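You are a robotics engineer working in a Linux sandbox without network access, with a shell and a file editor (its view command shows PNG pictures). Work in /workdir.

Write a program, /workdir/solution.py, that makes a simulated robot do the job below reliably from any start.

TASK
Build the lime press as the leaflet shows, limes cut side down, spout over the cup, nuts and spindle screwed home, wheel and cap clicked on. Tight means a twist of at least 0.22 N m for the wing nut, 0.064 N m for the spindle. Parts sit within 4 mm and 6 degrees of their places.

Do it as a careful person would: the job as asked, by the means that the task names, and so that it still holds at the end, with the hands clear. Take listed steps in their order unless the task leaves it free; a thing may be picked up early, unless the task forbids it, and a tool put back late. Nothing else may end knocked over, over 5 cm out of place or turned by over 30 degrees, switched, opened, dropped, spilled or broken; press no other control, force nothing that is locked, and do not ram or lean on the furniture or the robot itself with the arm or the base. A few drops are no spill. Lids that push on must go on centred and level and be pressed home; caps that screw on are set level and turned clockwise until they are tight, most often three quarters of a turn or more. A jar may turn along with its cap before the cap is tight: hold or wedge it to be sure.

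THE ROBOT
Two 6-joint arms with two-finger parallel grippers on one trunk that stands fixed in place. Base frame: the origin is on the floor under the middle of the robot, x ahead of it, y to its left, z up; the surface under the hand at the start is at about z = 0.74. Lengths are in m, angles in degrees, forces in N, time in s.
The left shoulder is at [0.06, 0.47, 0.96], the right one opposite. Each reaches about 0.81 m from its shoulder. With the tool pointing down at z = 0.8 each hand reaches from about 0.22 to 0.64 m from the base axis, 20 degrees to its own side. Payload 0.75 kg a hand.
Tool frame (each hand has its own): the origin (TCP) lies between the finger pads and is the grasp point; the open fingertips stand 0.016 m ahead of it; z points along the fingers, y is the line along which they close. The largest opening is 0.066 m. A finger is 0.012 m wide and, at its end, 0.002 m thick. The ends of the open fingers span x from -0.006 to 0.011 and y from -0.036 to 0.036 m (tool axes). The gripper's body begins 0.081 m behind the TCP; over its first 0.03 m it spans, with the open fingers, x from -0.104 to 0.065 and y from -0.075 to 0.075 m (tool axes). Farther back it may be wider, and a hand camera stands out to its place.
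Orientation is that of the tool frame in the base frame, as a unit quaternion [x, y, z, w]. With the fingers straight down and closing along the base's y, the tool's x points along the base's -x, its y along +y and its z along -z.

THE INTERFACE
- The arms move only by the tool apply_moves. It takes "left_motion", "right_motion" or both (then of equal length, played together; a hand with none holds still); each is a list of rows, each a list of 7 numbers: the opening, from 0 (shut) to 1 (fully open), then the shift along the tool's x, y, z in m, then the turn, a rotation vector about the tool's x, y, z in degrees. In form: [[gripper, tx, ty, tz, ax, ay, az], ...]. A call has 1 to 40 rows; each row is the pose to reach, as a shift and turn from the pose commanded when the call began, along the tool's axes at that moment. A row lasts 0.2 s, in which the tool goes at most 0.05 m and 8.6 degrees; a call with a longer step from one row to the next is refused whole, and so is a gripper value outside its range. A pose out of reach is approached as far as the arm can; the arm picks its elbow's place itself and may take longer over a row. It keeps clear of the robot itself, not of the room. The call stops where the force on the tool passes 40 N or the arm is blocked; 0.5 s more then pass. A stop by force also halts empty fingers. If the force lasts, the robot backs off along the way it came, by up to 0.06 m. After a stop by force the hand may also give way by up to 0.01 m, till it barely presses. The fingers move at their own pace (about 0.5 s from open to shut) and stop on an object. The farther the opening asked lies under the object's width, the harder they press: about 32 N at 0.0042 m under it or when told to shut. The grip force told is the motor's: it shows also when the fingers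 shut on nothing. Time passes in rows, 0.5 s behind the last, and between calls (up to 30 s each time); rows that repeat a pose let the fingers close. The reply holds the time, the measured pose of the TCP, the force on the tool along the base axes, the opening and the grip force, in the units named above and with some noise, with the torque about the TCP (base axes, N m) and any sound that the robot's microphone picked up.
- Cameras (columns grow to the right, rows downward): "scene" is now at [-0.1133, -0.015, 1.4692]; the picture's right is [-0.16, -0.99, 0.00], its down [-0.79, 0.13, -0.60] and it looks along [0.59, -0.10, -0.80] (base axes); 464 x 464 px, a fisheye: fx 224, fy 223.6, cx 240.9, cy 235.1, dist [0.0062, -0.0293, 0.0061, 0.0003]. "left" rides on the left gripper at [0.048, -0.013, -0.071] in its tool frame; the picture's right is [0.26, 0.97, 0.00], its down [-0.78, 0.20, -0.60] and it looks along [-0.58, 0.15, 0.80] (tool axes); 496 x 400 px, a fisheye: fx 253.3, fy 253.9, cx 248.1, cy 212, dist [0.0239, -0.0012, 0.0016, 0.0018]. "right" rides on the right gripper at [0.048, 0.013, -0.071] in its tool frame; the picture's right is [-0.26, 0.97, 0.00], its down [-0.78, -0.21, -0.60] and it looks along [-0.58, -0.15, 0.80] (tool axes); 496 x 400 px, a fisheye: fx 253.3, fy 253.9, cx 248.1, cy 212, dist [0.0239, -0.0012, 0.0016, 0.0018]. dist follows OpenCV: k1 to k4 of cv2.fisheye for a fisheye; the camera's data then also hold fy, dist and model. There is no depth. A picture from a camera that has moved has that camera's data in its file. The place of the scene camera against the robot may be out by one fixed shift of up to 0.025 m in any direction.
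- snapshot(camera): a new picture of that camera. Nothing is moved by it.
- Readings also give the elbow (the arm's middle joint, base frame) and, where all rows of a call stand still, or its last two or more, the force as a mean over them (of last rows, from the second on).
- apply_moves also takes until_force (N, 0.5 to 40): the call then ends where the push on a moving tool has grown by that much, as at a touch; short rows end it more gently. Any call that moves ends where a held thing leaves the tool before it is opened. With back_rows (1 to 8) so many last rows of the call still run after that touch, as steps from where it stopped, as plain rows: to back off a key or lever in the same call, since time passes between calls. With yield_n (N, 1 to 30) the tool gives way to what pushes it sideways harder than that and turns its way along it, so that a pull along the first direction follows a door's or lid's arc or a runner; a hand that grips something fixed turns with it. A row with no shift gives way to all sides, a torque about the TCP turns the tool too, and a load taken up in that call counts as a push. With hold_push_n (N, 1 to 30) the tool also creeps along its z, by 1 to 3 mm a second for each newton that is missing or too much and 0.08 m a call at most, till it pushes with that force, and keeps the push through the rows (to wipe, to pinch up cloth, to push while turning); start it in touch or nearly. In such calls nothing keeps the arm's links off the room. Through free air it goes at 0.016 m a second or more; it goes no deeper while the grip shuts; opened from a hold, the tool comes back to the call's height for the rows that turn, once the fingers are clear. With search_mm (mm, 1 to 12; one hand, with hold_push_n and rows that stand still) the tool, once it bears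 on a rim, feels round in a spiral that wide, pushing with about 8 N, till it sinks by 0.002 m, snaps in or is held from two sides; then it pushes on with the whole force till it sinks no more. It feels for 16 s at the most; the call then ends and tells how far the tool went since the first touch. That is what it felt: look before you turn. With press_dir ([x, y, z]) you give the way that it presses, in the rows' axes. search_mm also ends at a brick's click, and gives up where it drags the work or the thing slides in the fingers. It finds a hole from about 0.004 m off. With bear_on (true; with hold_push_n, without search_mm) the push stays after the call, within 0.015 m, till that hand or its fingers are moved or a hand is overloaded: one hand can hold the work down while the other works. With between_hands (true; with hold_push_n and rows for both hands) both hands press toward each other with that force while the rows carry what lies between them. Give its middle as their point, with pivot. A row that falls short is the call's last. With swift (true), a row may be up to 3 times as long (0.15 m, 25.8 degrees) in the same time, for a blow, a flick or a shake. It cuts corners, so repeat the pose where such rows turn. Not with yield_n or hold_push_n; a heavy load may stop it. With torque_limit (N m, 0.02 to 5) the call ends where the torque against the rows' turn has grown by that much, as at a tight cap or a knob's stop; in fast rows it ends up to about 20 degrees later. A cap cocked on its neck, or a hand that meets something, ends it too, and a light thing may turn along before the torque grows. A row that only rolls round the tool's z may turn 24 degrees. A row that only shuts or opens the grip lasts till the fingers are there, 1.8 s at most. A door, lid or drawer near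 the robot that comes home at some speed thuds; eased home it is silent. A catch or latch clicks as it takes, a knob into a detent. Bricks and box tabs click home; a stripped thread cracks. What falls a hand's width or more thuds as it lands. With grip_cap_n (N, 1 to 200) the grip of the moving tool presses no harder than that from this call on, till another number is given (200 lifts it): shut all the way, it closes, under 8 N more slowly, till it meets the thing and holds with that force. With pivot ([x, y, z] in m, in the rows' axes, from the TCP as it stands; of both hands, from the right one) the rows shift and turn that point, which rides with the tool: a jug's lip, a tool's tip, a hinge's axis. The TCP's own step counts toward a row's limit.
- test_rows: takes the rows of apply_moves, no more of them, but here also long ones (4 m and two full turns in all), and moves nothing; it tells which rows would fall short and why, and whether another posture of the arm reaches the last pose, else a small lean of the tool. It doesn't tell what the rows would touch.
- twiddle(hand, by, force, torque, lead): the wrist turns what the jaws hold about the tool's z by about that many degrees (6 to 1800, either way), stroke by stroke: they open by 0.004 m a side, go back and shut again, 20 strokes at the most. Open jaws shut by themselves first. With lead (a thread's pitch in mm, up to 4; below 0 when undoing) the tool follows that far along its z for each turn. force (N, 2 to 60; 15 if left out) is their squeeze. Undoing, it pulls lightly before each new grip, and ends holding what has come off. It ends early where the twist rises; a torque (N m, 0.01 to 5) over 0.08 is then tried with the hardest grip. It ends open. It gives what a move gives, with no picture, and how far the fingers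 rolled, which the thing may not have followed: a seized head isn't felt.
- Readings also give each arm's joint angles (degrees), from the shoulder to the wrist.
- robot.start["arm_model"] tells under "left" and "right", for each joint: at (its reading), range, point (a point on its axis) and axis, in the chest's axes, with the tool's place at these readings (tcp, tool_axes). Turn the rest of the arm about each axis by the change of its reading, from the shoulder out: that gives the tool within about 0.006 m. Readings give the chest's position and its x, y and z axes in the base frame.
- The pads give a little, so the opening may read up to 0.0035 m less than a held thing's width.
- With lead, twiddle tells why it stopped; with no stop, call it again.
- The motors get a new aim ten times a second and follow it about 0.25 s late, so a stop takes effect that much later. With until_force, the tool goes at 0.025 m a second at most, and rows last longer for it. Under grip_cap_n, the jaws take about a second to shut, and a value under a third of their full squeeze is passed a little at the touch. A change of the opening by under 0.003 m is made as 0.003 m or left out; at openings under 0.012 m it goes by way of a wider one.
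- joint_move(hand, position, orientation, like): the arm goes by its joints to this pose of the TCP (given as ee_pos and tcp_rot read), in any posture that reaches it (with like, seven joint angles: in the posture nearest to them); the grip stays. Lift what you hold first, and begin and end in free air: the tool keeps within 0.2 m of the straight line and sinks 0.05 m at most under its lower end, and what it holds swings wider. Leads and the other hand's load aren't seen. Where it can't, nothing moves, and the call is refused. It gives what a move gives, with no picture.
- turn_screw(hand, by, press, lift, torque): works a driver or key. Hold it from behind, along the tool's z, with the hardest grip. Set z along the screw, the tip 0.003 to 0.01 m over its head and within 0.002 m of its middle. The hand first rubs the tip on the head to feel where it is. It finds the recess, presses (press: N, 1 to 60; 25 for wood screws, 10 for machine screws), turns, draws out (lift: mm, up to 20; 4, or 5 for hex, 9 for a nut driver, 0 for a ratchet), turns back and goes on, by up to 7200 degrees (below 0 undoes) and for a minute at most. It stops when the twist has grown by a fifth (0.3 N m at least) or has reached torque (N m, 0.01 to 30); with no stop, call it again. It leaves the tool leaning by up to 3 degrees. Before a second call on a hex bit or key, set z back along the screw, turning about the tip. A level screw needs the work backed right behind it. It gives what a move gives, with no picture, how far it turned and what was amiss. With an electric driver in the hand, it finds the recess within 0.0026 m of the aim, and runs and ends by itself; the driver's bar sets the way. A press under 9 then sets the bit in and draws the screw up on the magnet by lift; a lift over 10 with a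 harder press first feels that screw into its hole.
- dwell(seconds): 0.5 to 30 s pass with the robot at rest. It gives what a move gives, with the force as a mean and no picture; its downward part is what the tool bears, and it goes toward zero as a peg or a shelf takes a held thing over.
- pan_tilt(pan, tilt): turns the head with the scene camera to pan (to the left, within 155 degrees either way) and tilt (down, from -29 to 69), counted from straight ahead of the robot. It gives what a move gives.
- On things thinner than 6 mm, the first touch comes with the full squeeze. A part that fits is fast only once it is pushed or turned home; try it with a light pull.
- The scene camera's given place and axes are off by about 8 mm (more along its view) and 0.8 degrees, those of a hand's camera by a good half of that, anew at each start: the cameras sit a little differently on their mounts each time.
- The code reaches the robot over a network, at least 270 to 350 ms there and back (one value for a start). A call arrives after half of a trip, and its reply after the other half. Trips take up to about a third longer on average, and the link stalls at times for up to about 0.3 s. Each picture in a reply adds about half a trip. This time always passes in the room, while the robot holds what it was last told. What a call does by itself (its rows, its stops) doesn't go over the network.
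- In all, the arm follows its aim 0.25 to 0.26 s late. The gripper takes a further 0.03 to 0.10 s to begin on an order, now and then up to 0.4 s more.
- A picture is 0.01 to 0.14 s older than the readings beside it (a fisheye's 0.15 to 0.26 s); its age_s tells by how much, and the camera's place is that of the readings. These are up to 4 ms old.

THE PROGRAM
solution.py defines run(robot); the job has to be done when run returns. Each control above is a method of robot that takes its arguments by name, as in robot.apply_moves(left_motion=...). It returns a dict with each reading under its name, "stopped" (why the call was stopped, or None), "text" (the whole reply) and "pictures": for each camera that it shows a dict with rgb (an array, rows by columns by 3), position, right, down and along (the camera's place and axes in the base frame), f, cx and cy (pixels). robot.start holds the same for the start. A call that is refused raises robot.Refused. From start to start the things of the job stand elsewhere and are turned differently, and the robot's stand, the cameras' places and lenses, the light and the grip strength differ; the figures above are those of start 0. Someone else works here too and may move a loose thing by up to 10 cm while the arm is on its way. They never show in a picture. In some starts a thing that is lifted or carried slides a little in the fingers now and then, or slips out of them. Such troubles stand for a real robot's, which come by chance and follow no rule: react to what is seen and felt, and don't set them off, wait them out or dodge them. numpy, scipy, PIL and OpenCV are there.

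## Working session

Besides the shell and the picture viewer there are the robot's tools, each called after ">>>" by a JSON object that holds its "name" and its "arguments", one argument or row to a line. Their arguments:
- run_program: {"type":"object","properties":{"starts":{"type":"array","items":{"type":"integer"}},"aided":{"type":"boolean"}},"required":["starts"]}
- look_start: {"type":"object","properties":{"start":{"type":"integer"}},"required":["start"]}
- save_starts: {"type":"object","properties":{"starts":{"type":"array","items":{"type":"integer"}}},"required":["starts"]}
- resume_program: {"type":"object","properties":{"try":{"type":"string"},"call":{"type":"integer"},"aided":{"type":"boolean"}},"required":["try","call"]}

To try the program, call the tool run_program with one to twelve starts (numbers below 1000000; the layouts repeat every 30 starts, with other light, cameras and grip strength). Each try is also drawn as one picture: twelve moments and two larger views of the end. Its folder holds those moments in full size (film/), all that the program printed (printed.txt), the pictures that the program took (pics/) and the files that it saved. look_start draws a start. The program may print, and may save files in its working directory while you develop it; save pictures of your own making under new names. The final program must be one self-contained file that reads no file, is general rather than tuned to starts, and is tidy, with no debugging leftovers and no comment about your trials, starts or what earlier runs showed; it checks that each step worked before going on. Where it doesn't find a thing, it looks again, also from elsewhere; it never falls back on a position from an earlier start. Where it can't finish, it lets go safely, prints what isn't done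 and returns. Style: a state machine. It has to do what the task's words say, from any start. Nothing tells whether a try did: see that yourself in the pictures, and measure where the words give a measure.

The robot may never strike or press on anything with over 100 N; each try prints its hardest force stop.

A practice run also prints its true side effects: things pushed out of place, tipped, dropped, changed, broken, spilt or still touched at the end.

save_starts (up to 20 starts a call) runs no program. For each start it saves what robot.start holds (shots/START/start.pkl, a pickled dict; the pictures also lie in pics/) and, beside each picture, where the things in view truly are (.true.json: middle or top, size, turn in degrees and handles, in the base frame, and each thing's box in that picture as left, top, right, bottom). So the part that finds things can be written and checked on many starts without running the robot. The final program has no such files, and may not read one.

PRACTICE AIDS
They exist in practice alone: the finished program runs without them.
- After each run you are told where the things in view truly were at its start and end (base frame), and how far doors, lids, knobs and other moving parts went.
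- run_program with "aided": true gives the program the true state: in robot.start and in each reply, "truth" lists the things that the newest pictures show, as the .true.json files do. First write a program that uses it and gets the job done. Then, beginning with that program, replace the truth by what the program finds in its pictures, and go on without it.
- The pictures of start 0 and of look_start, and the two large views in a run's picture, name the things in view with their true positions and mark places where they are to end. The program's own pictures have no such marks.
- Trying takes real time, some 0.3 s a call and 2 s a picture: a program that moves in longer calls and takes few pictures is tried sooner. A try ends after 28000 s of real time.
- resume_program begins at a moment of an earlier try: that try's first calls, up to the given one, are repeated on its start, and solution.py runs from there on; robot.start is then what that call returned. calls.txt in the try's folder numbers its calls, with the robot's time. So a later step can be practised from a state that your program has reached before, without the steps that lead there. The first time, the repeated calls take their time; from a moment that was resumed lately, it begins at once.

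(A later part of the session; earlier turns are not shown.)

>>> {"name": "run_program", "arguments": {
  "starts": [13,15,16,17,18,19,20,21,22,23,24,25]
}}

```text
start 13: the program ran to its end; ended at 78 s after 38 calls; force stops 0; side effects: none; picture: runs/012_start13/film.png
truly, at the start (base frame, m): screw press base middle [0.433, 0.04, 0.837], turned -90.0 degrees; juice cup middle [0.35, -0.128, 0.76], turned -79.0 degrees; pip strainer middle [0.269, 0.081, 0.751], turned -106.0 degrees; juice pan middle [0.499, 0.258, 0.754], turned -97.0 degrees; slotted press ring middle [0.591, 0.463, 0.765], turned -40.0 degrees; brass sieve middle [0.371, 0.558, 0.752], turned -156.0 degrees; lime half middle [0.61, -0.052, 0.753], turned 86.0 degrees; lime half middle [0.234, -0.355, 0.753], turned 175.0 degrees; lime half middle [0.358, -0.283, 0.757], turned 178.0 degrees; press plate middle [0.285, 0.312, 0.759], turned -53.0 degrees; crossbar middle [0.41, -0.225, 0.75], turned -90.0 degrees; brass sleeve middle [0.294, -0.062, 0.765], turned -130.0 degrees; washer middle [0.497, -0.27, 0.757], turned -90.0 degrees; brass sleeve middle [0.629, -0.297, 0.765], turned 114.0 degrees; washer middle [0.497, -0.31, 0.757], turned -90.0 degrees; wing nut middle [0.36, -0.43, 0.748], turned -20.0 degrees
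truly, at the end (base frame, m): screw press base middle [0.433, 0.04, 0.837], turned -90.0 degrees; juice cup middle [0.35, -0.128, 0.76], turned -79.0 degrees; pip strainer middle [0.269, 0.081, 0.751], turned -106.0 degrees; juice pan middle [0.499, 0.258, 0.754], turned -97.0 degrees; slotted press ring middle [0.591, 0.463, 0.765], turned -40.0 degrees; brass sieve middle [0.371, 0.558, 0.752], turned -156.0 degrees; lime half middle [0.61, -0.052, 0.753], turned 86.0 degrees; lime half middle [0.234, -0.355, 0.753], turned 175.0 degrees; lime half middle [0.358, -0.283, 0.757], turned 178.0 degrees; press plate middle [0.285, 0.312, 0.759], turned -53.0 degrees; crossbar middle [0.41, -0.225, 0.75], turned -90.0 degrees; brass sleeve middle [0.294, -0.062, 0.765], turned -130.0 degrees; washer middle [0.497, -0.27, 0.757], turned -90.0 degrees; brass sleeve middle [0.629, -0.297, 0.765], turned 114.0 degrees; wing nut middle [0.36, -0.43, 0.748], turned -20.0 degrees; wing nut middle [0.458, -0.177, 0.748], turned 131.0 degrees

start 15: the program ran to its end; ended at 75 s after 38 calls; force stops 0; side effects: none; picture: runs/012_start15/film.png
truly, at the start (base frame, m): screw press base middle [0.52, 0.08, 0.837], turned -5.0 degrees; juice cup middle [0.319, -0.066, 0.76], turned 108.0 degrees; pip strainer middle [0.332, 0.156, 0.751], turned -138.0 degrees; juice pan middle [0.526, 0.3, 0.754], turned -84.0 degrees; slotted press ring middle [0.528, 0.607, 0.765], turned -171.0 degrees; brass sieve middle [0.389, 0.542, 0.752], turned -1.0 degrees; lime half middle [0.296, -0.161, 0.757], turned 72.0 degrees; lime half middle [0.352, -0.236, 0.761], turned -90.0 degrees; lime half middle [0.352, -0.302, 0.761], turned -90.0 degrees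; press plate middle [0.342, 0.308, 0.759], turned 113.0 degrees; crossbar middle [0.468, -0.192, 0.75], turned -81.0 degrees; brass sleeve middle [0.683, -0.275, 0.765], turned -3.0 degrees; washer middle [0.547, -0.22, 0.757], turned -90.0 degrees; brass sleeve middle [0.419, -0.409, 0.765], turned 115.0 degrees; washer middle [0.547, -0.26, 0.757], turned -90.0 degrees; wing nut middle [0.555, -0.161, 0.756], turned -82.0 degrees
truly, at the end (base frame, m): screw press base middle [0.52, 0.08, 0.837], turned -5.0 degrees; juice cup middle [0.319, -0.066, 0.76], turned 108.0 degrees; pip strainer middle [0.332, 0.156, 0.751], turned -138.0 degrees; juice pan middle [0.526, 0.3, 0.754], turned -84.0 degrees; slotted press ring middle [0.528, 0.607, 0.765], turned -171.0 degrees; brass sieve middle [0.389, 0.542, 0.752], turned -1.0 degrees; lime half middle [0.296, -0.161, 0.757], turned 72.0 degrees; lime half middle [0.352, -0.236, 0.761], turned -90.0 degrees; lime half middle [0.352, -0.302, 0.761], turned -90.0 degrees; press plate middle [0.342, 0.308, 0.759], turned 113.0 degrees; crossbar middle [0.468, -0.192, 0.75], turned -81.0 degrees; brass sleeve middle [0.683, -0.275, 0.765], turned -3.0 degrees; washer middle [0.547, -0.22, 0.757], turned -90.0 degrees; brass sleeve middle [0.419, -0.409, 0.765], turned 115.0 degrees; washer middle [0.547, -0.26, 0.757], turned -90.0 degrees; wing nut middle [0.555, -0.161, 0.756], turned -82.0 degrees

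start 16: the program ran to its end; ended at 77 s after 38 calls; force stops 0; side effects: none; picture: runs/012_start16/film.png
truly, at the start (base frame, m): screw press base middle [0.433, 0.09, 0.837], turned -90.0 degrees; juice cup middle [0.26, 0.094, 0.76], turned -178.0 degrees; pip strainer middle [0.27, 0.183, 0.751], turned -9.0 degrees; juice pan middle [0.475, 0.301, 0.754], turned -94.0 degrees; slotted press ring middle [0.523, 0.567, 0.765], turned -22.0 degrees; brass sieve middle [0.304, 0.593, 0.752], turned -32.0 degrees; lime half middle [0.328, -0.085, 0.761], turned -157.0 degrees; lime half middle [0.302, -0.204, 0.761], turned -92.0 degrees; lime half middle [0.326, -0.28, 0.758], turned -179.0 degrees; press plate middle [0.306, 0.343, 0.759], turned -87.0 degrees; crossbar middle [0.399, -0.186, 0.75], turned -90.0 degrees; brass sleeve middle [0.621, -0.027, 0.765], turned -5.0 degrees; washer middle [0.497, -0.22, 0.757], turned -90.0 degrees; brass sleeve middle [0.273, -0.318, 0.765], turned -26.0 degrees; washer middle [0.497, -0.26, 0.757], turned -90.0 degrees; wing nut middle [0.342, -0.405, 0.748], turned 62.0 degrees
truly, at the end (base frame, m): screw press base middle [0.433, 0.09, 0.837], turned -90.0 degrees; juice cup middle [0.26, 0.094, 0.76], turned -178.0 degrees; pip strainer middle [0.27, 0.183, 0.751], turned -9.0 degrees; juice pan middle [0.475, 0.301, 0.754], turned -94.0 degrees; slotted press ring middle [0.523, 0.567, 0.765], turned -22.0 degrees; brass sieve middle [0.304, 0.593, 0.752], turned -32.0 degrees; lime half middle [0.328, -0.085, 0.761], turned -157.0 degrees; lime half middle [0.302, -0.204, 0.761], turned -92.0 degrees; lime half middle [0.326, -0.28, 0.758], turned -179.0 degrees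; press plate middle [0.306, 0.343, 0.759], turned -87.0 degrees; crossbar middle [0.399, -0.186, 0.75], turned -90.0 degrees; brass sleeve middle [0.621, -0.027, 0.765], turned -5.0 degrees; washer middle [0.497, -0.22, 0.757], turned -90.0 degrees; brass sleeve middle [0.273, -0.318, 0.765], turned -26.0 degrees; washer middle [0.497, -0.26, 0.757], turned -90.0 degrees; wing nut middle [0.342, -0.405, 0.748], turned 62.0 degrees

start 17: the program ran to its end; ended at 79 s after 38 calls; force stops 0; side effects: none; picture: runs/012_start17/film.png
truly, at the start (base frame, m): screw press base middle [0.469, 0.084, 0.837], turned -92.0 degrees; juice cup middle [0.246, 0.039, 0.76], turned 87.0 degrees; pip strainer middle [0.266, 0.256, 0.751], turned 175.0 degrees; juice pan middle [0.476, 0.336, 0.754], turned -93.0 degrees; slotted press ring middle [0.582, 0.543, 0.765], turned 85.0 degrees; brass sieve middle [0.356, 0.537, 0.752], turned 161.0 degrees; lime half middle [0.29, -0.171, 0.761], turned 156.0 degrees; lime half middle [0.235, -0.26, 0.753], turned 49.0 degrees; lime half middle [0.244, -0.393, 0.753], turned -98.0 degrees; press plate middle [0.306, 0.378, 0.759], turned -96.0 degrees; crossbar middle [0.397, -0.168, 0.75], turned -87.0 degrees; brass sleeve middle [0.526, -0.306, 0.773], turned 112.0 degrees; washer middle [0.497, -0.22, 0.757], turned -90.0 degrees; brass sleeve middle [0.62, -0.224, 0.765], turned 131.0 degrees; washer middle [0.497, -0.26, 0.757], turned -90.0 degrees; wing nut middle [0.287, -0.082, 0.748], turned -56.0 degrees
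truly, at the end (base frame, m): screw press base middle [0.469, 0.084, 0.837], turned -92.0 degrees; juice cup middle [0.246, 0.039, 0.76], turned 87.0 degrees; pip strainer middle [0.266, 0.256, 0.751], turned 175.0 degrees; juice pan middle [0.476, 0.336, 0.754], turned -93.0 degrees; slotted press ring middle [0.582, 0.543, 0.765], turned 85.0 degrees; brass sieve middle [0.356, 0.537, 0.752], turned 161.0 degrees; lime half middle [0.29, -0.171, 0.761], turned 156.0 degrees; lime half middle [0.235, -0.26, 0.753], turned 49.0 degrees; lime half middle [0.244, -0.393, 0.753], turned -98.0 degrees; press plate middle [0.306, 0.378, 0.759], turned -96.0 degrees; crossbar middle [0.397, -0.168, 0.75], turned -87.0 degrees; brass sleeve middle [0.526, -0.306, 0.773], turned 112.0 degrees; washer middle [0.497, -0.22, 0.757], turned -90.0 degrees; brass sleeve middle [0.62, -0.224, 0.765], turned 131.0 degrees; washer middle [0.497, -0.26, 0.757], turned -90.0 degrees; wing nut middle [0.287, -0.082, 0.748], turned -56.0 degrees

start 18: the program ran to its end; ended at 78 s after 38 calls; force stops 0; side effects: none; picture: runs/012_start18/film.png
truly, at the start (base frame, m): screw press base middle [0.433, -0.01, 0.837], turned -90.0 degrees; juice cup middle [0.267, 0.031, 0.76], turned 145.0 degrees; pip strainer middle [0.299, 0.151, 0.751], turned -84.0 degrees; juice pan middle [0.491, 0.206, 0.754], turned -90.0 degrees; slotted press ring middle [0.589, 0.403, 0.765], turned -59.0 degrees; brass sieve middle [0.358, 0.464, 0.752], turned 172.0 degrees; lime half middle [0.319, -0.426, 0.761], turned 163.0 degrees; lime half middle [0.308, -0.26, 0.761], turned -17.0 degrees; lime half middle [0.252, -0.169, 0.753], turned -125.0 degrees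; press plate middle [0.287, 0.264, 0.759], turned -2.0 degrees; crossbar middle [0.413, -0.265, 0.75], turned -83.0 degrees; brass sleeve middle [0.282, -0.093, 0.765], turned 71.0 degrees; washer middle [0.499, -0.333, 0.757], turned -89.0 degrees; brass sleeve middle [0.321, -0.203, 0.765], turned 168.0 degrees; washer middle [0.5, -0.373, 0.757], turned -89.0 degrees; wing nut middle [0.595, -0.32, 0.748], turned 10.0 degrees
truly, at the end (base frame, m): screw press base middle [0.433, -0.01, 0.837], turned -90.0 degrees; juice cup middle [0.267, 0.031, 0.76], turned 145.0 degrees; pip strainer middle [0.299, 0.151, 0.751], turned -84.0 degrees; juice pan middle [0.491, 0.206, 0.754], turned -90.0 degrees; slotted press ring middle [0.589, 0.403, 0.765], turned -59.0 degrees; brass sieve middle [0.358, 0.464, 0.752], turned 172.0 degrees; lime half middle [0.319, -0.426, 0.761], turned 163.0 degrees; lime half middle [0.308, -0.26, 0.761], turned -17.0 degrees; lime half middle [0.252, -0.169, 0.753], turned -125.0 degrees; press plate middle [0.287, 0.264, 0.759], turned -2.0 degrees; crossbar middle [0.413, -0.265, 0.75], turned -83.0 degrees; brass sleeve middle [0.282, -0.093, 0.765], turned 71.0 degrees; washer middle [0.499, -0.333, 0.757], turned -89.0 degrees; brass sleeve middle [0.321, -0.203, 0.765], turned 168.0 degrees; washer middle [0.5, -0.373, 0.757], turned -89.0 degrees; wing nut middle [0.595, -0.32, 0.748], turned 10.0 degrees

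start 19: the program ran to its end; ended at 77 s after 38 calls; force stops 0; side effects: none; picture: runs/012_start19/film.png
truly, at the start (base frame, m): screw press base middle [0.429, 0.136, 0.837], turned -87.0 degrees; juice cup middle [0.232, 0.046, 0.76], turned 2.0 degrees; pip strainer middle [0.247, 0.17, 0.751], turned 120.0 degrees; juice pan middle [0.444, 0.37, 0.754], turned -80.0 degrees; slotted press ring middle [0.672, 0.562, 0.765], turned 141.0 degrees; brass sieve middle [0.3, 0.577, 0.752], turned -95.0 degrees; lime half middle [0.233, -0.169, 0.761], turned -15.0 degrees; lime half middle [0.236, -0.029, 0.753], turned 139.0 degrees; lime half middle [0.292, -0.212, 0.757], turned 84.0 degrees; press plate middle [0.25, 0.377, 0.759], turned -86.0 degrees; crossbar middle [0.36, -0.125, 0.75], turned -90.0 degrees; brass sleeve middle [0.641, -0.043, 0.765], turned -14.0 degrees; washer middle [0.447, -0.17, 0.757], turned -90.0 degrees; brass sleeve middle [0.408, -0.082, 0.765], turned -52.0 degrees; washer middle [0.447, -0.21, 0.757], turned -90.0 degrees; wing nut middle [0.203, -0.223, 0.756], turned 46.0 degrees
truly, at the end (base frame, m): screw press base middle [0.429, 0.136, 0.837], turned -87.0 degrees; juice cup middle [0.232, 0.046, 0.76], turned 2.0 degrees; pip strainer middle [0.247, 0.17, 0.751], turned 120.0 degrees; juice pan middle [0.444, 0.37, 0.754], turned -80.0 degrees; slotted press ring middle [0.672, 0.562, 0.765], turned 141.0 degrees; brass sieve middle [0.3, 0.577, 0.752], turned -95.0 degrees; lime half middle [0.233, -0.169, 0.761], turned -15.0 degrees; lime half middle [0.236, -0.029, 0.753], turned 139.0 degrees; lime half middle [0.292, -0.212, 0.757], turned 84.0 degrees; press plate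 middle [0.25, 0.377, 0.759], turned -86.0 degrees; crossbar middle [0.36, -0.125, 0.75], turned -90.0 degrees; brass sleeve middle [0.641, -0.043, 0.765], turned -14.0 degrees; washer middle [0.447, -0.17, 0.757], turned -90.0 degrees; brass sleeve middle [0.408, -0.082, 0.765], turned -52.0 degrees; washer middle [0.447, -0.21, 0.757], turned -90.0 degrees; wing nut middle [0.203, -0.223, 0.756], turned 46.0 degrees

start 20: the program ran to its end; ended at 77 s after 38 calls; force stops 0; side effects: none; picture: runs/012_start20/film.png
truly, at the start (base frame, m): screw press base middle [0.533, -0.01, 0.837], turned -90.0 degrees; juice cup middle [0.441, -0.175, 0.76], turned 95.0 degrees; pip strainer middle [0.357, 0.138, 0.751], turned 129.0 degrees; juice pan middle [0.599, 0.249, 0.754], turned -105.0 degrees; slotted press ring middle [0.734, 0.429, 0.765], turned 4.0 degrees; brass sieve middle [0.444, 0.447, 0.752], turned -43.0 degrees; lime half middle [0.423, -0.258, 0.761], turned -73.0 degrees; lime half middle [0.406, -0.326, 0.761], turned -88.0 degrees; lime half middle [0.407, -0.391, 0.761], turned -88.0 degrees; press plate middle [0.41, 0.252, 0.759], turned -90.0 degrees; crossbar middle [0.516, -0.266, 0.75], turned -89.0 degrees; brass sleeve middle [0.606, -0.291, 0.773], turned 29.0 degrees; washer middle [0.59, -0.366, 0.757], turned -87.0 degrees; brass sleeve middle [0.486, -0.422, 0.765], turned 94.0 degrees; washer middle [0.592, -0.406, 0.757], turned -87.0 degrees; wing nut middle [0.753, -0.32, 0.748], turned -44.0 degrees
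truly, at the end (base frame, m): screw press base middle [0.533, -0.01, 0.837], turned -90.0 degrees; juice cup middle [0.441, -0.175, 0.76], turned 95.0 degrees; pip strainer middle [0.357, 0.138, 0.751], turned 129.0 degrees; juice pan middle [0.599, 0.249, 0.754], turned -105.0 degrees; slotted press ring middle [0.734, 0.429, 0.765], turned 4.0 degrees; brass sieve middle [0.444, 0.447, 0.752], turned -43.0 degrees; lime half middle [0.423, -0.258, 0.761], turned -73.0 degrees; lime half middle [0.406, -0.326, 0.761], turned -88.0 degrees; lime half middle [0.407, -0.391, 0.761], turned -88.0 degrees; press plate middle [0.41, 0.252, 0.759], turned -90.0 degrees; crossbar middle [0.516, -0.266, 0.75], turned -89.0 degrees; brass sleeve middle [0.606, -0.291, 0.773], turned 29.0 degrees; washer middle [0.59, -0.366, 0.757], turned -87.0 degrees; brass sleeve middle [0.486, -0.422, 0.765], turned 94.0 degrees; washer middle [0.592, -0.406, 0.757], turned -87.0 degrees; wing nut middle [0.753, -0.32, 0.748], turned -44.0 degrees

start 21: the program ran to its end; ended at 77 s after 38 calls; force stops 0; side effects: none; picture: runs/012_start21/film.png
truly, at the start (base frame, m): screw press base middle [0.459, 0.044, 0.837], turned -86.0 degrees; juice cup middle [0.392, -0.14, 0.76], turned -130.0 degrees; pip strainer middle [0.336, 0.478, 0.751], turned 67.0 degrees; juice pan middle [0.551, 0.275, 0.754], turned -89.0 degrees; slotted press ring middle [0.62, 0.499, 0.765], turned -48.0 degrees; brass sieve middle [0.465, 0.49, 0.752], turned -179.0 degrees; lime half middle [0.382, -0.242, 0.761], turned -93.0 degrees; lime half middle [0.379, -0.308, 0.761], turned -93.0 degrees; lime half middle [0.371, -0.418, 0.758], turned -21.0 degrees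; press plate middle [0.351, 0.262, 0.759], turned 116.0 degrees; crossbar middle [0.462, -0.223, 0.75], turned -89.0 degrees; brass sleeve middle [0.529, -0.465, 0.765], turned 29.0 degrees; washer middle [0.554, -0.277, 0.757], turned -93.0 degrees; brass sleeve middle [0.293, -0.239, 0.765], turned -47.0 degrees; washer middle [0.553, -0.317, 0.757], turned -93.0 degrees; wing nut middle [0.479, -0.414, 0.748], turned 83.0 degrees
truly, at the end (base frame, m): screw press base middle [0.459, 0.044, 0.837], turned -86.0 degrees; juice cup middle [0.392, -0.14, 0.76], turned -130.0 degrees; pip strainer middle [0.336, 0.478, 0.751], turned 67.0 degrees; juice pan middle [0.551, 0.275, 0.754], turned -89.0 degrees; slotted press ring middle [0.62, 0.499, 0.765], turned -48.0 degrees; brass sieve middle [0.465, 0.49, 0.752], turned -179.0 degrees; lime half middle [0.382, -0.242, 0.761], turned -93.0 degrees; lime half middle [0.379, -0.308, 0.761], turned -93.0 degrees; lime half middle [0.371, -0.418, 0.758], turned -21.0 degrees; press plate middle [0.351, 0.262, 0.759], turned 116.0 degrees; crossbar middle [0.462, -0.223, 0.75], turned -89.0 degrees; brass sleeve middle [0.529, -0.465, 0.765], turned 29.0 degrees; washer middle [0.554, -0.277, 0.757], turned -93.0 degrees; brass sleeve middle [0.293, -0.239, 0.765], turned -47.0 degrees; washer middle [0.553, -0.317, 0.757], turned -93.0 degrees; wing nut middle [0.479, -0.414, 0.748], turned 83.0 degrees

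start 22: the program ran to its end; ended at 77 s after 38 calls; force stops 0; side effects: none; picture: runs/012_start22/film.png
truly, at the start (base frame, m): screw press base middle [0.503, 0.001, 0.837], turned -92.0 degrees; juice cup middle [0.326, -0.192, 0.76], turned -79.0 degrees; pip strainer middle [0.335, -0.038, 0.751], turned 42.0 degrees; juice pan middle [0.549, 0.237, 0.754], turned -87.0 degrees; slotted press ring middle [0.626, 0.42, 0.765], turned -132.0 degrees; brass sieve middle [0.372, 0.47, 0.752], turned 146.0 degrees; lime half middle [0.418, -0.543, 0.753], turned -73.0 degrees; lime half middle [0.35, -0.309, 0.761], turned 167.0 degrees; lime half middle [0.558, -0.519, 0.753], turned 16.0 degrees; press plate middle [0.378, 0.254, 0.759], turned -101.0 degrees; crossbar middle [0.473, -0.274, 0.75], turned -90.0 degrees; brass sleeve middle [0.491, -0.509, 0.765], turned 170.0 degrees; washer middle [0.547, -0.32, 0.757], turned -90.0 degrees; brass sleeve middle [0.659, -0.287, 0.765], turned 176.0 degrees; washer middle [0.547, -0.36, 0.757], turned -90.0 degrees; wing nut middle [0.38, -0.418, 0.756], turned 72.0 degrees
truly, at the end (base frame, m): screw press base middle [0.503, 0.001, 0.837], turned -92.0 degrees; juice cup middle [0.326, -0.192, 0.76], turned -79.0 degrees; pip strainer middle [0.335, -0.038, 0.751], turned 42.0 degrees; juice pan middle [0.549, 0.237, 0.754], turned -87.0 degrees; slotted press ring middle [0.626, 0.42, 0.765], turned -132.0 degrees; brass sieve middle [0.372, 0.47, 0.752], turned 146.0 degrees; lime half middle [0.418, -0.543, 0.753], turned -73.0 degrees; lime half middle [0.35, -0.309, 0.761], turned 167.0 degrees; lime half middle [0.558, -0.519, 0.753], turned 16.0 degrees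; press plate middle [0.378, 0.254, 0.759], turned -101.0 degrees; crossbar middle [0.473, -0.274, 0.75], turned -90.0 degrees; brass sleeve middle [0.491, -0.509, 0.765], turned 170.0 degrees; washer middle [0.547, -0.32, 0.757], turned -90.0 degrees; brass sleeve middle [0.659, -0.287, 0.765], turned 176.0 degrees; washer middle [0.547, -0.36, 0.757], turned -90.0 degrees; wing nut middle [0.38, -0.418, 0.756], turned 72.0 degrees

start 23: the program ran to its end; ended at 79 s after 38 calls; force stops 0; side effects: none; picture: runs/012_start23/film.png
truly, at the start (base frame, m): screw press base middle [0.453, -0.016, 0.837], turned -89.0 degrees; juice cup middle [0.283, -0.02, 0.76], turned -121.0 degrees; pip strainer middle [0.289, 0.065, 0.751], turned 107.0 degrees; juice pan middle [0.496, 0.217, 0.754], turned -77.0 degrees; slotted press ring middle [0.521, 0.441, 0.765], turned -85.0 degrees; brass sieve middle [0.348, 0.4, 0.752], turned 164.0 degrees; lime half middle [0.276, -0.502, 0.753], turned 57.0 degrees; lime half middle [0.267, -0.105, 0.753], turned -123.0 degrees; lime half middle [0.237, -0.377, 0.753], turned 65.0 degrees; press plate middle [0.315, 0.24, 0.759], turned -83.0 degrees; crossbar middle [0.374, -0.284, 0.75], turned -92.0 degrees; brass sleeve middle [0.586, -0.342, 0.773], turned -120.0 degrees; washer middle [0.504, -0.318, 0.757], turned -90.0 degrees; brass sleeve middle [0.502, -0.398, 0.773], turned -134.0 degrees; washer middle [0.503, -0.358, 0.757], turned -90.0 degrees; wing nut middle [0.557, -0.477, 0.748], turned 171.0 degrees
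truly, at the end (base frame, m): screw press base middle [0.453, -0.016, 0.837], turned -89.0 degrees; juice cup middle [0.283, -0.02, 0.76], turned -121.0 degrees; pip strainer middle [0.289, 0.065, 0.751], turned 107.0 degrees; juice pan middle [0.496, 0.217, 0.754], turned -77.0 degrees; slotted press ring middle [0.521, 0.441, 0.765], turned -85.0 degrees; brass sieve middle [0.348, 0.4, 0.752], turned 164.0 degrees; lime half middle [0.276, -0.502, 0.753], turned 57.0 degrees; lime half middle [0.267, -0.105, 0.753], turned -123.0 degrees; lime half middle [0.237, -0.377, 0.753], turned 65.0 degrees; press plate middle [0.315, 0.24, 0.759], turned -83.0 degrees; crossbar middle [0.374, -0.284, 0.75], turned -92.0 degrees; brass sleeve middle [0.586, -0.342, 0.773], turned -120.0 degrees; washer middle [0.504, -0.318, 0.757], turned -90.0 degrees; brass sleeve middle [0.502, -0.398, 0.773], turned -134.0 degrees; washer middle [0.503, -0.358, 0.757], turned -90.0 degrees; wing nut middle [0.557, -0.477, 0.748], turned 171.0 degrees

start 24: the program ran to its end; ended at 76 s after 38 calls; force stops 0; side effects: none; picture: runs/012_start24/film.png
truly, at the start (base frame, m): screw press base middle [0.453, -0.016, 0.837], turned -97.0 degrees; juice cup middle [0.294, -0.205, 0.76], turned 163.0 degrees; pip strainer middle [0.273, -0.045, 0.751], turned -23.0 degrees; juice pan middle [0.492, 0.207, 0.754], turned -91.0 degrees; slotted press ring middle [0.494, 0.447, 0.765], turned 156.0 degrees; brass sieve middle [0.324, 0.381, 0.752], turned -106.0 degrees; lime half middle [0.402, -0.442, 0.753], turned 10.0 degrees; lime half middle [0.253, -0.347, 0.76], turned -176.0 degrees; lime half middle [0.656, -0.395, 0.753], turned -116.0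 degrees; press plate middle [0.263, 0.196, 0.759], turned 114.0 degrees; crossbar middle [0.399, -0.275, 0.75], turned -81.0 degrees; brass sleeve middle [0.276, -0.493, 0.748], turned -7.0 degrees; washer middle [0.497, -0.32, 0.757], turned -90.0 degrees; brass sleeve middle [0.5, -0.176, 0.773], turned -174.0 degrees; washer middle [0.497, -0.36, 0.757], turned -90.0 degrees; wing nut middle [0.542, -0.355, 0.756], turned -77.0 degrees
truly, at the end (base frame, m): screw press base middle [0.453, -0.016, 0.837], turned -97.0 degrees; juice cup middle [0.294, -0.205, 0.76], turned 163.0 degrees; pip strainer middle [0.273, -0.045, 0.751], turned -23.0 degrees; juice pan middle [0.492, 0.207, 0.754], turned -91.0 degrees; slotted press ring middle [0.494, 0.447, 0.765], turned 156.0 degrees; brass sieve middle [0.324, 0.381, 0.752], turned -106.0 degrees; lime half middle [0.402, -0.442, 0.753], turned 10.0 degrees; lime half middle [0.253, -0.347, 0.76], turned -176.0 degrees; lime half middle [0.656, -0.395, 0.753], turned -116.0 degrees; press plate middle [0.263, 0.196, 0.759], turned 114.0 degrees; crossbar middle [0.399, -0.275, 0.75], turned -81.0 degrees; brass sleeve middle [0.276, -0.493, 0.748], turned -7.0 degrees; washer middle [0.497, -0.32, 0.757], turned -90.0 degrees; brass sleeve middle [0.5, -0.176, 0.773], turned -174.0 degrees; washer middle [0.497, -0.36, 0.757], turned -90.0 degrees; wing nut middle [0.542, -0.355, 0.756], turned -77.0 degrees

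start 25: the program ran to its end; ended at 79 s after 38 calls; force stops 0; side effects: none; picture: runs/012_start25/film.png
truly, at the start (base frame, m): screw press base middle [0.442, 0.006, 0.837], turned 0.0 degrees; juice cup middle [0.274, -0.106, 0.76], turned -57.0 degrees; pip strainer middle [0.258, 0.125, 0.751], turned -83.0 degrees; juice pan middle [0.499, 0.249, 0.754], turned -86.0 degrees; slotted press ring middle [0.683, 0.396, 0.765], turned -4.0 degrees; brass sieve middle [0.42, 0.478, 0.752], turned 73.0 degrees; lime half middle [0.303, -0.26, 0.761], turned -88.0 degrees; lime half middle [0.275, -0.322, 0.761], turned 78.0 degrees; lime half middle [0.309, -0.506, 0.753], turned -45.0 degrees; press plate middle [0.314, 0.267, 0.759], turned -62.0 degrees; crossbar middle [0.386, -0.258, 0.75], turned -89.0 degrees; brass sleeve middle [0.341, -0.14, 0.765], turned -117.0 degrees; washer middle [0.481, -0.294, 0.757], turned -90.0 degrees; brass sleeve middle [0.508, -0.468, 0.765], turned 76.0 degrees; washer middle [0.481, -0.334, 0.757], turned -90.0 degrees; wing nut middle [0.421, -0.517, 0.748], turned 3.0 degrees
truly, at the end (base frame, m): screw press base middle [0.442, 0.006, 0.837], turned 0.0 degrees; juice cup middle [0.274, -0.106, 0.76], turned -57.0 degrees; pip strainer middle [0.258, 0.125, 0.751], turned -83.0 degrees; juice pan middle [0.499, 0.249, 0.754], turned -86.0 degrees; slotted press ring middle [0.683, 0.396, 0.765], turned -4.0 degrees; brass sieve middle [0.42, 0.478, 0.752], turned 73.0 degrees; lime half middle [0.303, -0.26, 0.761], turned -88.0 degrees; lime half middle [0.275, -0.322, 0.761], turned 78.0 degrees; lime half middle [0.309, -0.506, 0.753], turned -45.0 degrees; press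 plate middle [0.314, 0.267, 0.759], turned -62.0 degrees; crossbar middle [0.386, -0.258, 0.75], turned -89.0 degrees; brass sleeve middle [0.341, -0.14, 0.765], turned -117.0 degrees; washer middle [0.481, -0.294, 0.757], turned -90.0 degrees; brass sleeve middle [0.508, -0.468, 0.765], turned 76.0 degrees; washer middle [0.481, -0.334, 0.757], turned -90.0 degrees; wing nut middle [0.421, -0.517, 0.748], turned 3.0 degrees
```

>>> {"name": "run_program", "arguments": {
  "starts": [26,27,28,29]
}}

```text
start 26: the program ran to its end; ended at 75 s after 38 calls; force stops 0; side effects: none; picture: runs/013_start26/film.png
truly, at the start (base frame, m): screw press base middle [0.533, -0.01, 0.837], turned -90.0 degrees; juice cup middle [0.362, -0.157, 0.76], turned 145.0 degrees; pip strainer middle [0.371, -0.017, 0.751], turned -109.0 degrees; juice pan middle [0.627, 0.201, 0.754], turned -86.0 degrees; slotted press ring middle [0.674, 0.42, 0.765], turned -93.0 degrees; brass sieve middle [0.509, 0.384, 0.752], turned 107.0 degrees; lime half middle [0.449, -0.283, 0.759], turned 10.0 degrees; lime half middle [0.443, -0.174, 0.753], turned 132.0 degrees; lime half middle [0.325, -0.361, 0.753], turned -119.0 degrees; press plate middle [0.419, 0.226, 0.759], turned 20.0 degrees; crossbar middle [0.51, -0.275, 0.75], turned -90.0 degrees; brass sleeve middle [0.416, -0.487, 0.765], turned -112.0 degrees; washer middle [0.606, -0.307, 0.757], turned -88.0 degrees; brass sleeve middle [0.54, -0.487, 0.765], turned 30.0 degrees; washer middle [0.607, -0.347, 0.757], turned -88.0 degrees; wing nut middle [0.491, -0.496, 0.748], turned -56.0 degrees
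truly, at the end (base frame, m): screw press base middle [0.533, -0.01, 0.837], turned -90.0 degrees; juice cup middle [0.362, -0.157, 0.76], turned 145.0 degrees; pip strainer middle [0.371, -0.017, 0.751], turned -109.0 degrees; juice pan middle [0.627, 0.201, 0.754], turned -86.0 degrees; slotted press ring middle [0.674, 0.42, 0.765], turned -93.0 degrees; brass sieve middle [0.509, 0.384, 0.752], turned 107.0 degrees; lime half middle [0.449, -0.283, 0.759], turned 10.0 degrees; lime half middle [0.443, -0.174, 0.753], turned 132.0 degrees; lime half middle [0.325, -0.361, 0.753], turned -119.0 degrees; press plate middle [0.419, 0.226, 0.759], turned 20.0 degrees; crossbar middle [0.51, -0.275, 0.75], turned -90.0 degrees; brass sleeve middle [0.416, -0.487, 0.765], turned -112.0 degrees; washer middle [0.606, -0.307, 0.757], turned -88.0 degrees; brass sleeve middle [0.54, -0.487, 0.765], turned 30.0 degrees; washer middle [0.607, -0.347, 0.757], turned -88.0 degrees; wing nut middle [0.491, -0.496, 0.748], turned -56.0 degrees

start 27: the program ran to its end; ended at 77 s after 38 calls; force stops 0; side effects: none; picture: runs/013_start27/film.png
truly, at the start (base frame, m): screw press base middle [0.424, 0.1, 0.837], turned -94.0 degrees; juice cup middle [0.332, -0.085, 0.76], turned -116.0 degrees; pip strainer middle [0.261, 0.061, 0.751], turned 99.0 degrees; juice pan middle [0.491, 0.315, 0.754], turned -90.0 degrees; slotted press ring middle [0.692, 0.453, 0.765], turned -54.0 degrees; brass sieve middle [0.492, 0.561, 0.752], turned 74.0 degrees; lime half middle [0.359, -0.184, 0.758], turned -180.0 degrees; lime half middle [0.406, -0.359, 0.753], turned -30.0 degrees; lime half middle [0.274, -0.262, 0.761], turned -42.0 degrees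; press plate middle [0.308, 0.319, 0.759], turned -76.0 degrees; crossbar middle [0.42, -0.197, 0.75], turned -88.0 degrees; brass sleeve middle [0.512, -0.369, 0.765], turned 167.0 degrees; washer middle [0.5, -0.2, 0.757], turned -98.0 degrees; brass sleeve middle [0.568, -0.371, 0.765], turned 118.0 degrees; washer middle [0.494, -0.239, 0.757], turned -98.0 degrees; wing nut middle [0.268, -0.005, 0.748], turned -25.0 degrees
truly, at the end (base frame, m): screw press base middle [0.424, 0.1, 0.837], turned -94.0 degrees; juice cup middle [0.332, -0.085, 0.76], turned -116.0 degrees; pip strainer middle [0.261, 0.061, 0.751], turned 99.0 degrees; juice pan middle [0.491, 0.315, 0.754], turned -90.0 degrees; slotted press ring middle [0.692, 0.453, 0.765], turned -54.0 degrees; brass sieve middle [0.492, 0.561, 0.752], turned 74.0 degrees; lime half middle [0.359, -0.184, 0.758], turned -180.0 degrees; lime half middle [0.406, -0.359, 0.753], turned -30.0 degrees; lime half middle [0.274, -0.262, 0.761], turned -42.0 degrees; press plate middle [0.308, 0.319, 0.759], turned -76.0 degrees; crossbar middle [0.42, -0.197, 0.75], turned -88.0 degrees; brass sleeve middle [0.512, -0.369, 0.765], turned 167.0 degrees; washer middle [0.5, -0.2, 0.757], turned -98.0 degrees; brass sleeve middle [0.568, -0.371, 0.765], turned 118.0 degrees; washer middle [0.494, -0.239, 0.757], turned -98.0 degrees; wing nut middle [0.268, -0.005, 0.748], turned -25.0 degrees

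start 28: the program ran to its end; ended at 78 s after 38 calls; force stops 0; side effects: none; picture: runs/013_start28/film.png
truly, at the start (base frame, m): screw press base middle [0.411, 0.005, 0.837], turned -94.0 degrees; juice cup middle [0.352, -0.175, 0.76], turned 161.0 degrees; pip strainer middle [0.239, -0.014, 0.751], turned -170.0 degrees; juice pan middle [0.491, 0.241, 0.754], turned 1.0 degrees; slotted press ring middle [0.553, 0.434, 0.765], turned 65.0 degrees; brass sieve middle [0.382, 0.435, 0.752], turned 2.0 degrees; lime half middle [0.302, -0.519, 0.753], turned -149.0 degrees; lime half middle [0.297, -0.378, 0.761], turned -100.0 degrees; lime half middle [0.354, -0.448, 0.757], turned -98.0 degrees; press plate middle [0.288, 0.21, 0.759], turned 164.0 degrees; crossbar middle [0.428, -0.278, 0.75], turned -84.0 degrees; brass sleeve middle [0.24, -0.255, 0.765], turned 161.0 degrees; washer middle [0.497, -0.32, 0.757], turned -90.0 degrees; brass sleeve middle [0.258, -0.168, 0.765], turned 73.0 degrees; washer middle [0.497, -0.36, 0.757], turned -90.0 degrees; wing nut middle [0.747, -0.346, 0.748], turned 125.0 degrees
truly, at the end (base frame, m): screw press base middle [0.411, 0.005, 0.837], turned -94.0 degrees; juice cup middle [0.352, -0.175, 0.76], turned 161.0 degrees; pip strainer middle [0.239, -0.014, 0.751], turned -170.0 degrees; juice pan middle [0.491, 0.241, 0.754], turned 1.0 degrees; slotted press ring middle [0.553, 0.434, 0.765], turned 65.0 degrees; brass sieve middle [0.382, 0.435, 0.752], turned 2.0 degrees; lime half middle [0.302, -0.519, 0.753], turned -149.0 degrees; lime half middle [0.297, -0.378, 0.761], turned -100.0 degrees; lime half middle [0.354, -0.448, 0.757], turned -98.0 degrees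; press plate middle [0.288, 0.21, 0.759], turned 164.0 degrees; crossbar middle [0.428, -0.278, 0.75], turned -84.0 degrees; brass sleeve middle [0.24, -0.255, 0.765], turned 161.0 degrees; washer middle [0.497, -0.32, 0.757], turned -90.0 degrees; brass sleeve middle [0.258, -0.168, 0.765], turned 73.0 degrees; washer middle [0.497, -0.36, 0.757], turned -90.0 degrees; wing nut middle [0.583, -0.509, 0.748], turned -35.0 degrees

start 29: the program ran to its end; ended at 78 s after 38 calls; force stops 0; side effects: none; picture: runs/013_start29/film.png
truly, at the start (base frame, m): screw press base middle [0.447, 0.102, 0.837], turned -90.0 degrees; juice cup middle [0.269, 0.055, 0.76], turned -59.0 degrees; pip strainer middle [0.273, 0.208, 0.751], turned -49.0 degrees; juice pan middle [0.486, 0.357, 0.754], turned -10.0 degrees; slotted press ring middle [0.609, 0.605, 0.765], turned -4.0 degrees; brass sieve middle [0.337, 0.591, 0.752], turned -89.0 degrees; lime half middle [0.546, -0.402, 0.753], turned -140.0 degrees; lime half middle [0.217, -0.282, 0.753], turned 72.0 degrees; lime half middle [0.258, -0.407, 0.753], turned -167.0 degrees; press plate middle [0.305, 0.345, 0.759], turned -58.0 degrees; crossbar middle [0.431, -0.238, 0.75], turned 89.0 degrees; brass sleeve middle [0.621, -0.182, 0.765], turned 44.0 degrees; washer middle [0.497, -0.22, 0.757], turned -90.0 degrees; brass sleeve middle [0.614, -0.221, 0.748], turned -88.0 degrees; washer middle [0.497, -0.26, 0.757], turned -90.0 degrees; wing nut middle [0.299, -0.212, 0.756], turned 52.0 degrees
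truly, at the end (base frame, m): screw press base middle [0.447, 0.102, 0.837], turned -90.0 degrees; juice cup middle [0.269, 0.055, 0.76], turned -59.0 degrees; pip strainer middle [0.273, 0.208, 0.751], turned -49.0 degrees; juice pan middle [0.486, 0.357, 0.754], turned -10.0 degrees; slotted press ring middle [0.609, 0.605, 0.765], turned -4.0 degrees; brass sieve middle [0.337, 0.591, 0.752], turned -89.0 degrees; lime half middle [0.546, -0.402, 0.753], turned -140.0 degrees; lime half middle [0.217, -0.282, 0.753], turned 72.0 degrees; lime half middle [0.258, -0.407, 0.753], turned -167.0 degrees; press plate middle [0.305, 0.345, 0.759], turned -58.0 degrees; crossbar middle [0.431, -0.238, 0.75], turned 89.0 degrees; brass sleeve middle [0.621, -0.182, 0.765], turned 44.0 degrees; washer middle [0.497, -0.22, 0.757], turned -90.0 degrees; brass sleeve middle [0.614, -0.221, 0.748], turned -88.0 degrees; washer middle [0.497, -0.26, 0.757], turned -90.0 degrees; wing nut middle [0.299, -0.212, 0.756], turned 52.0 degrees
```

```bash
cd /workdir; ls; wc -l src/*.py exp/*.py *.py
```

```text
__pycache__
ba.py
build.py
cam.py
dev.py
exp
fing.py
fit1.py
mont.py
off.py
param.py
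pics
press.py
prof.py
runs
shots
solution.py
src
start0
tmp
up.py
   105 src/00_head.py
   220 src/10_arm.py
   107 src/15_shapes.py
    36 src/16_parts.py
   106 src/20_view.py
   120 src/30_calib.py
    84 src/40_fit.py
    17 exp/close0.py
    31 exp/common.py
    19 exp/drag.py
    14 exp/survey.py
    82 ba.py
     6 build.py
    12 cam.py
    99 dev.py
    52 fing.py
    35 fit1.py
    22 mont.py
    67 off.py
    34 param.py
   778 press.py
    43 prof.py
   826 solution.py
    10 up.py
  2925 total
```

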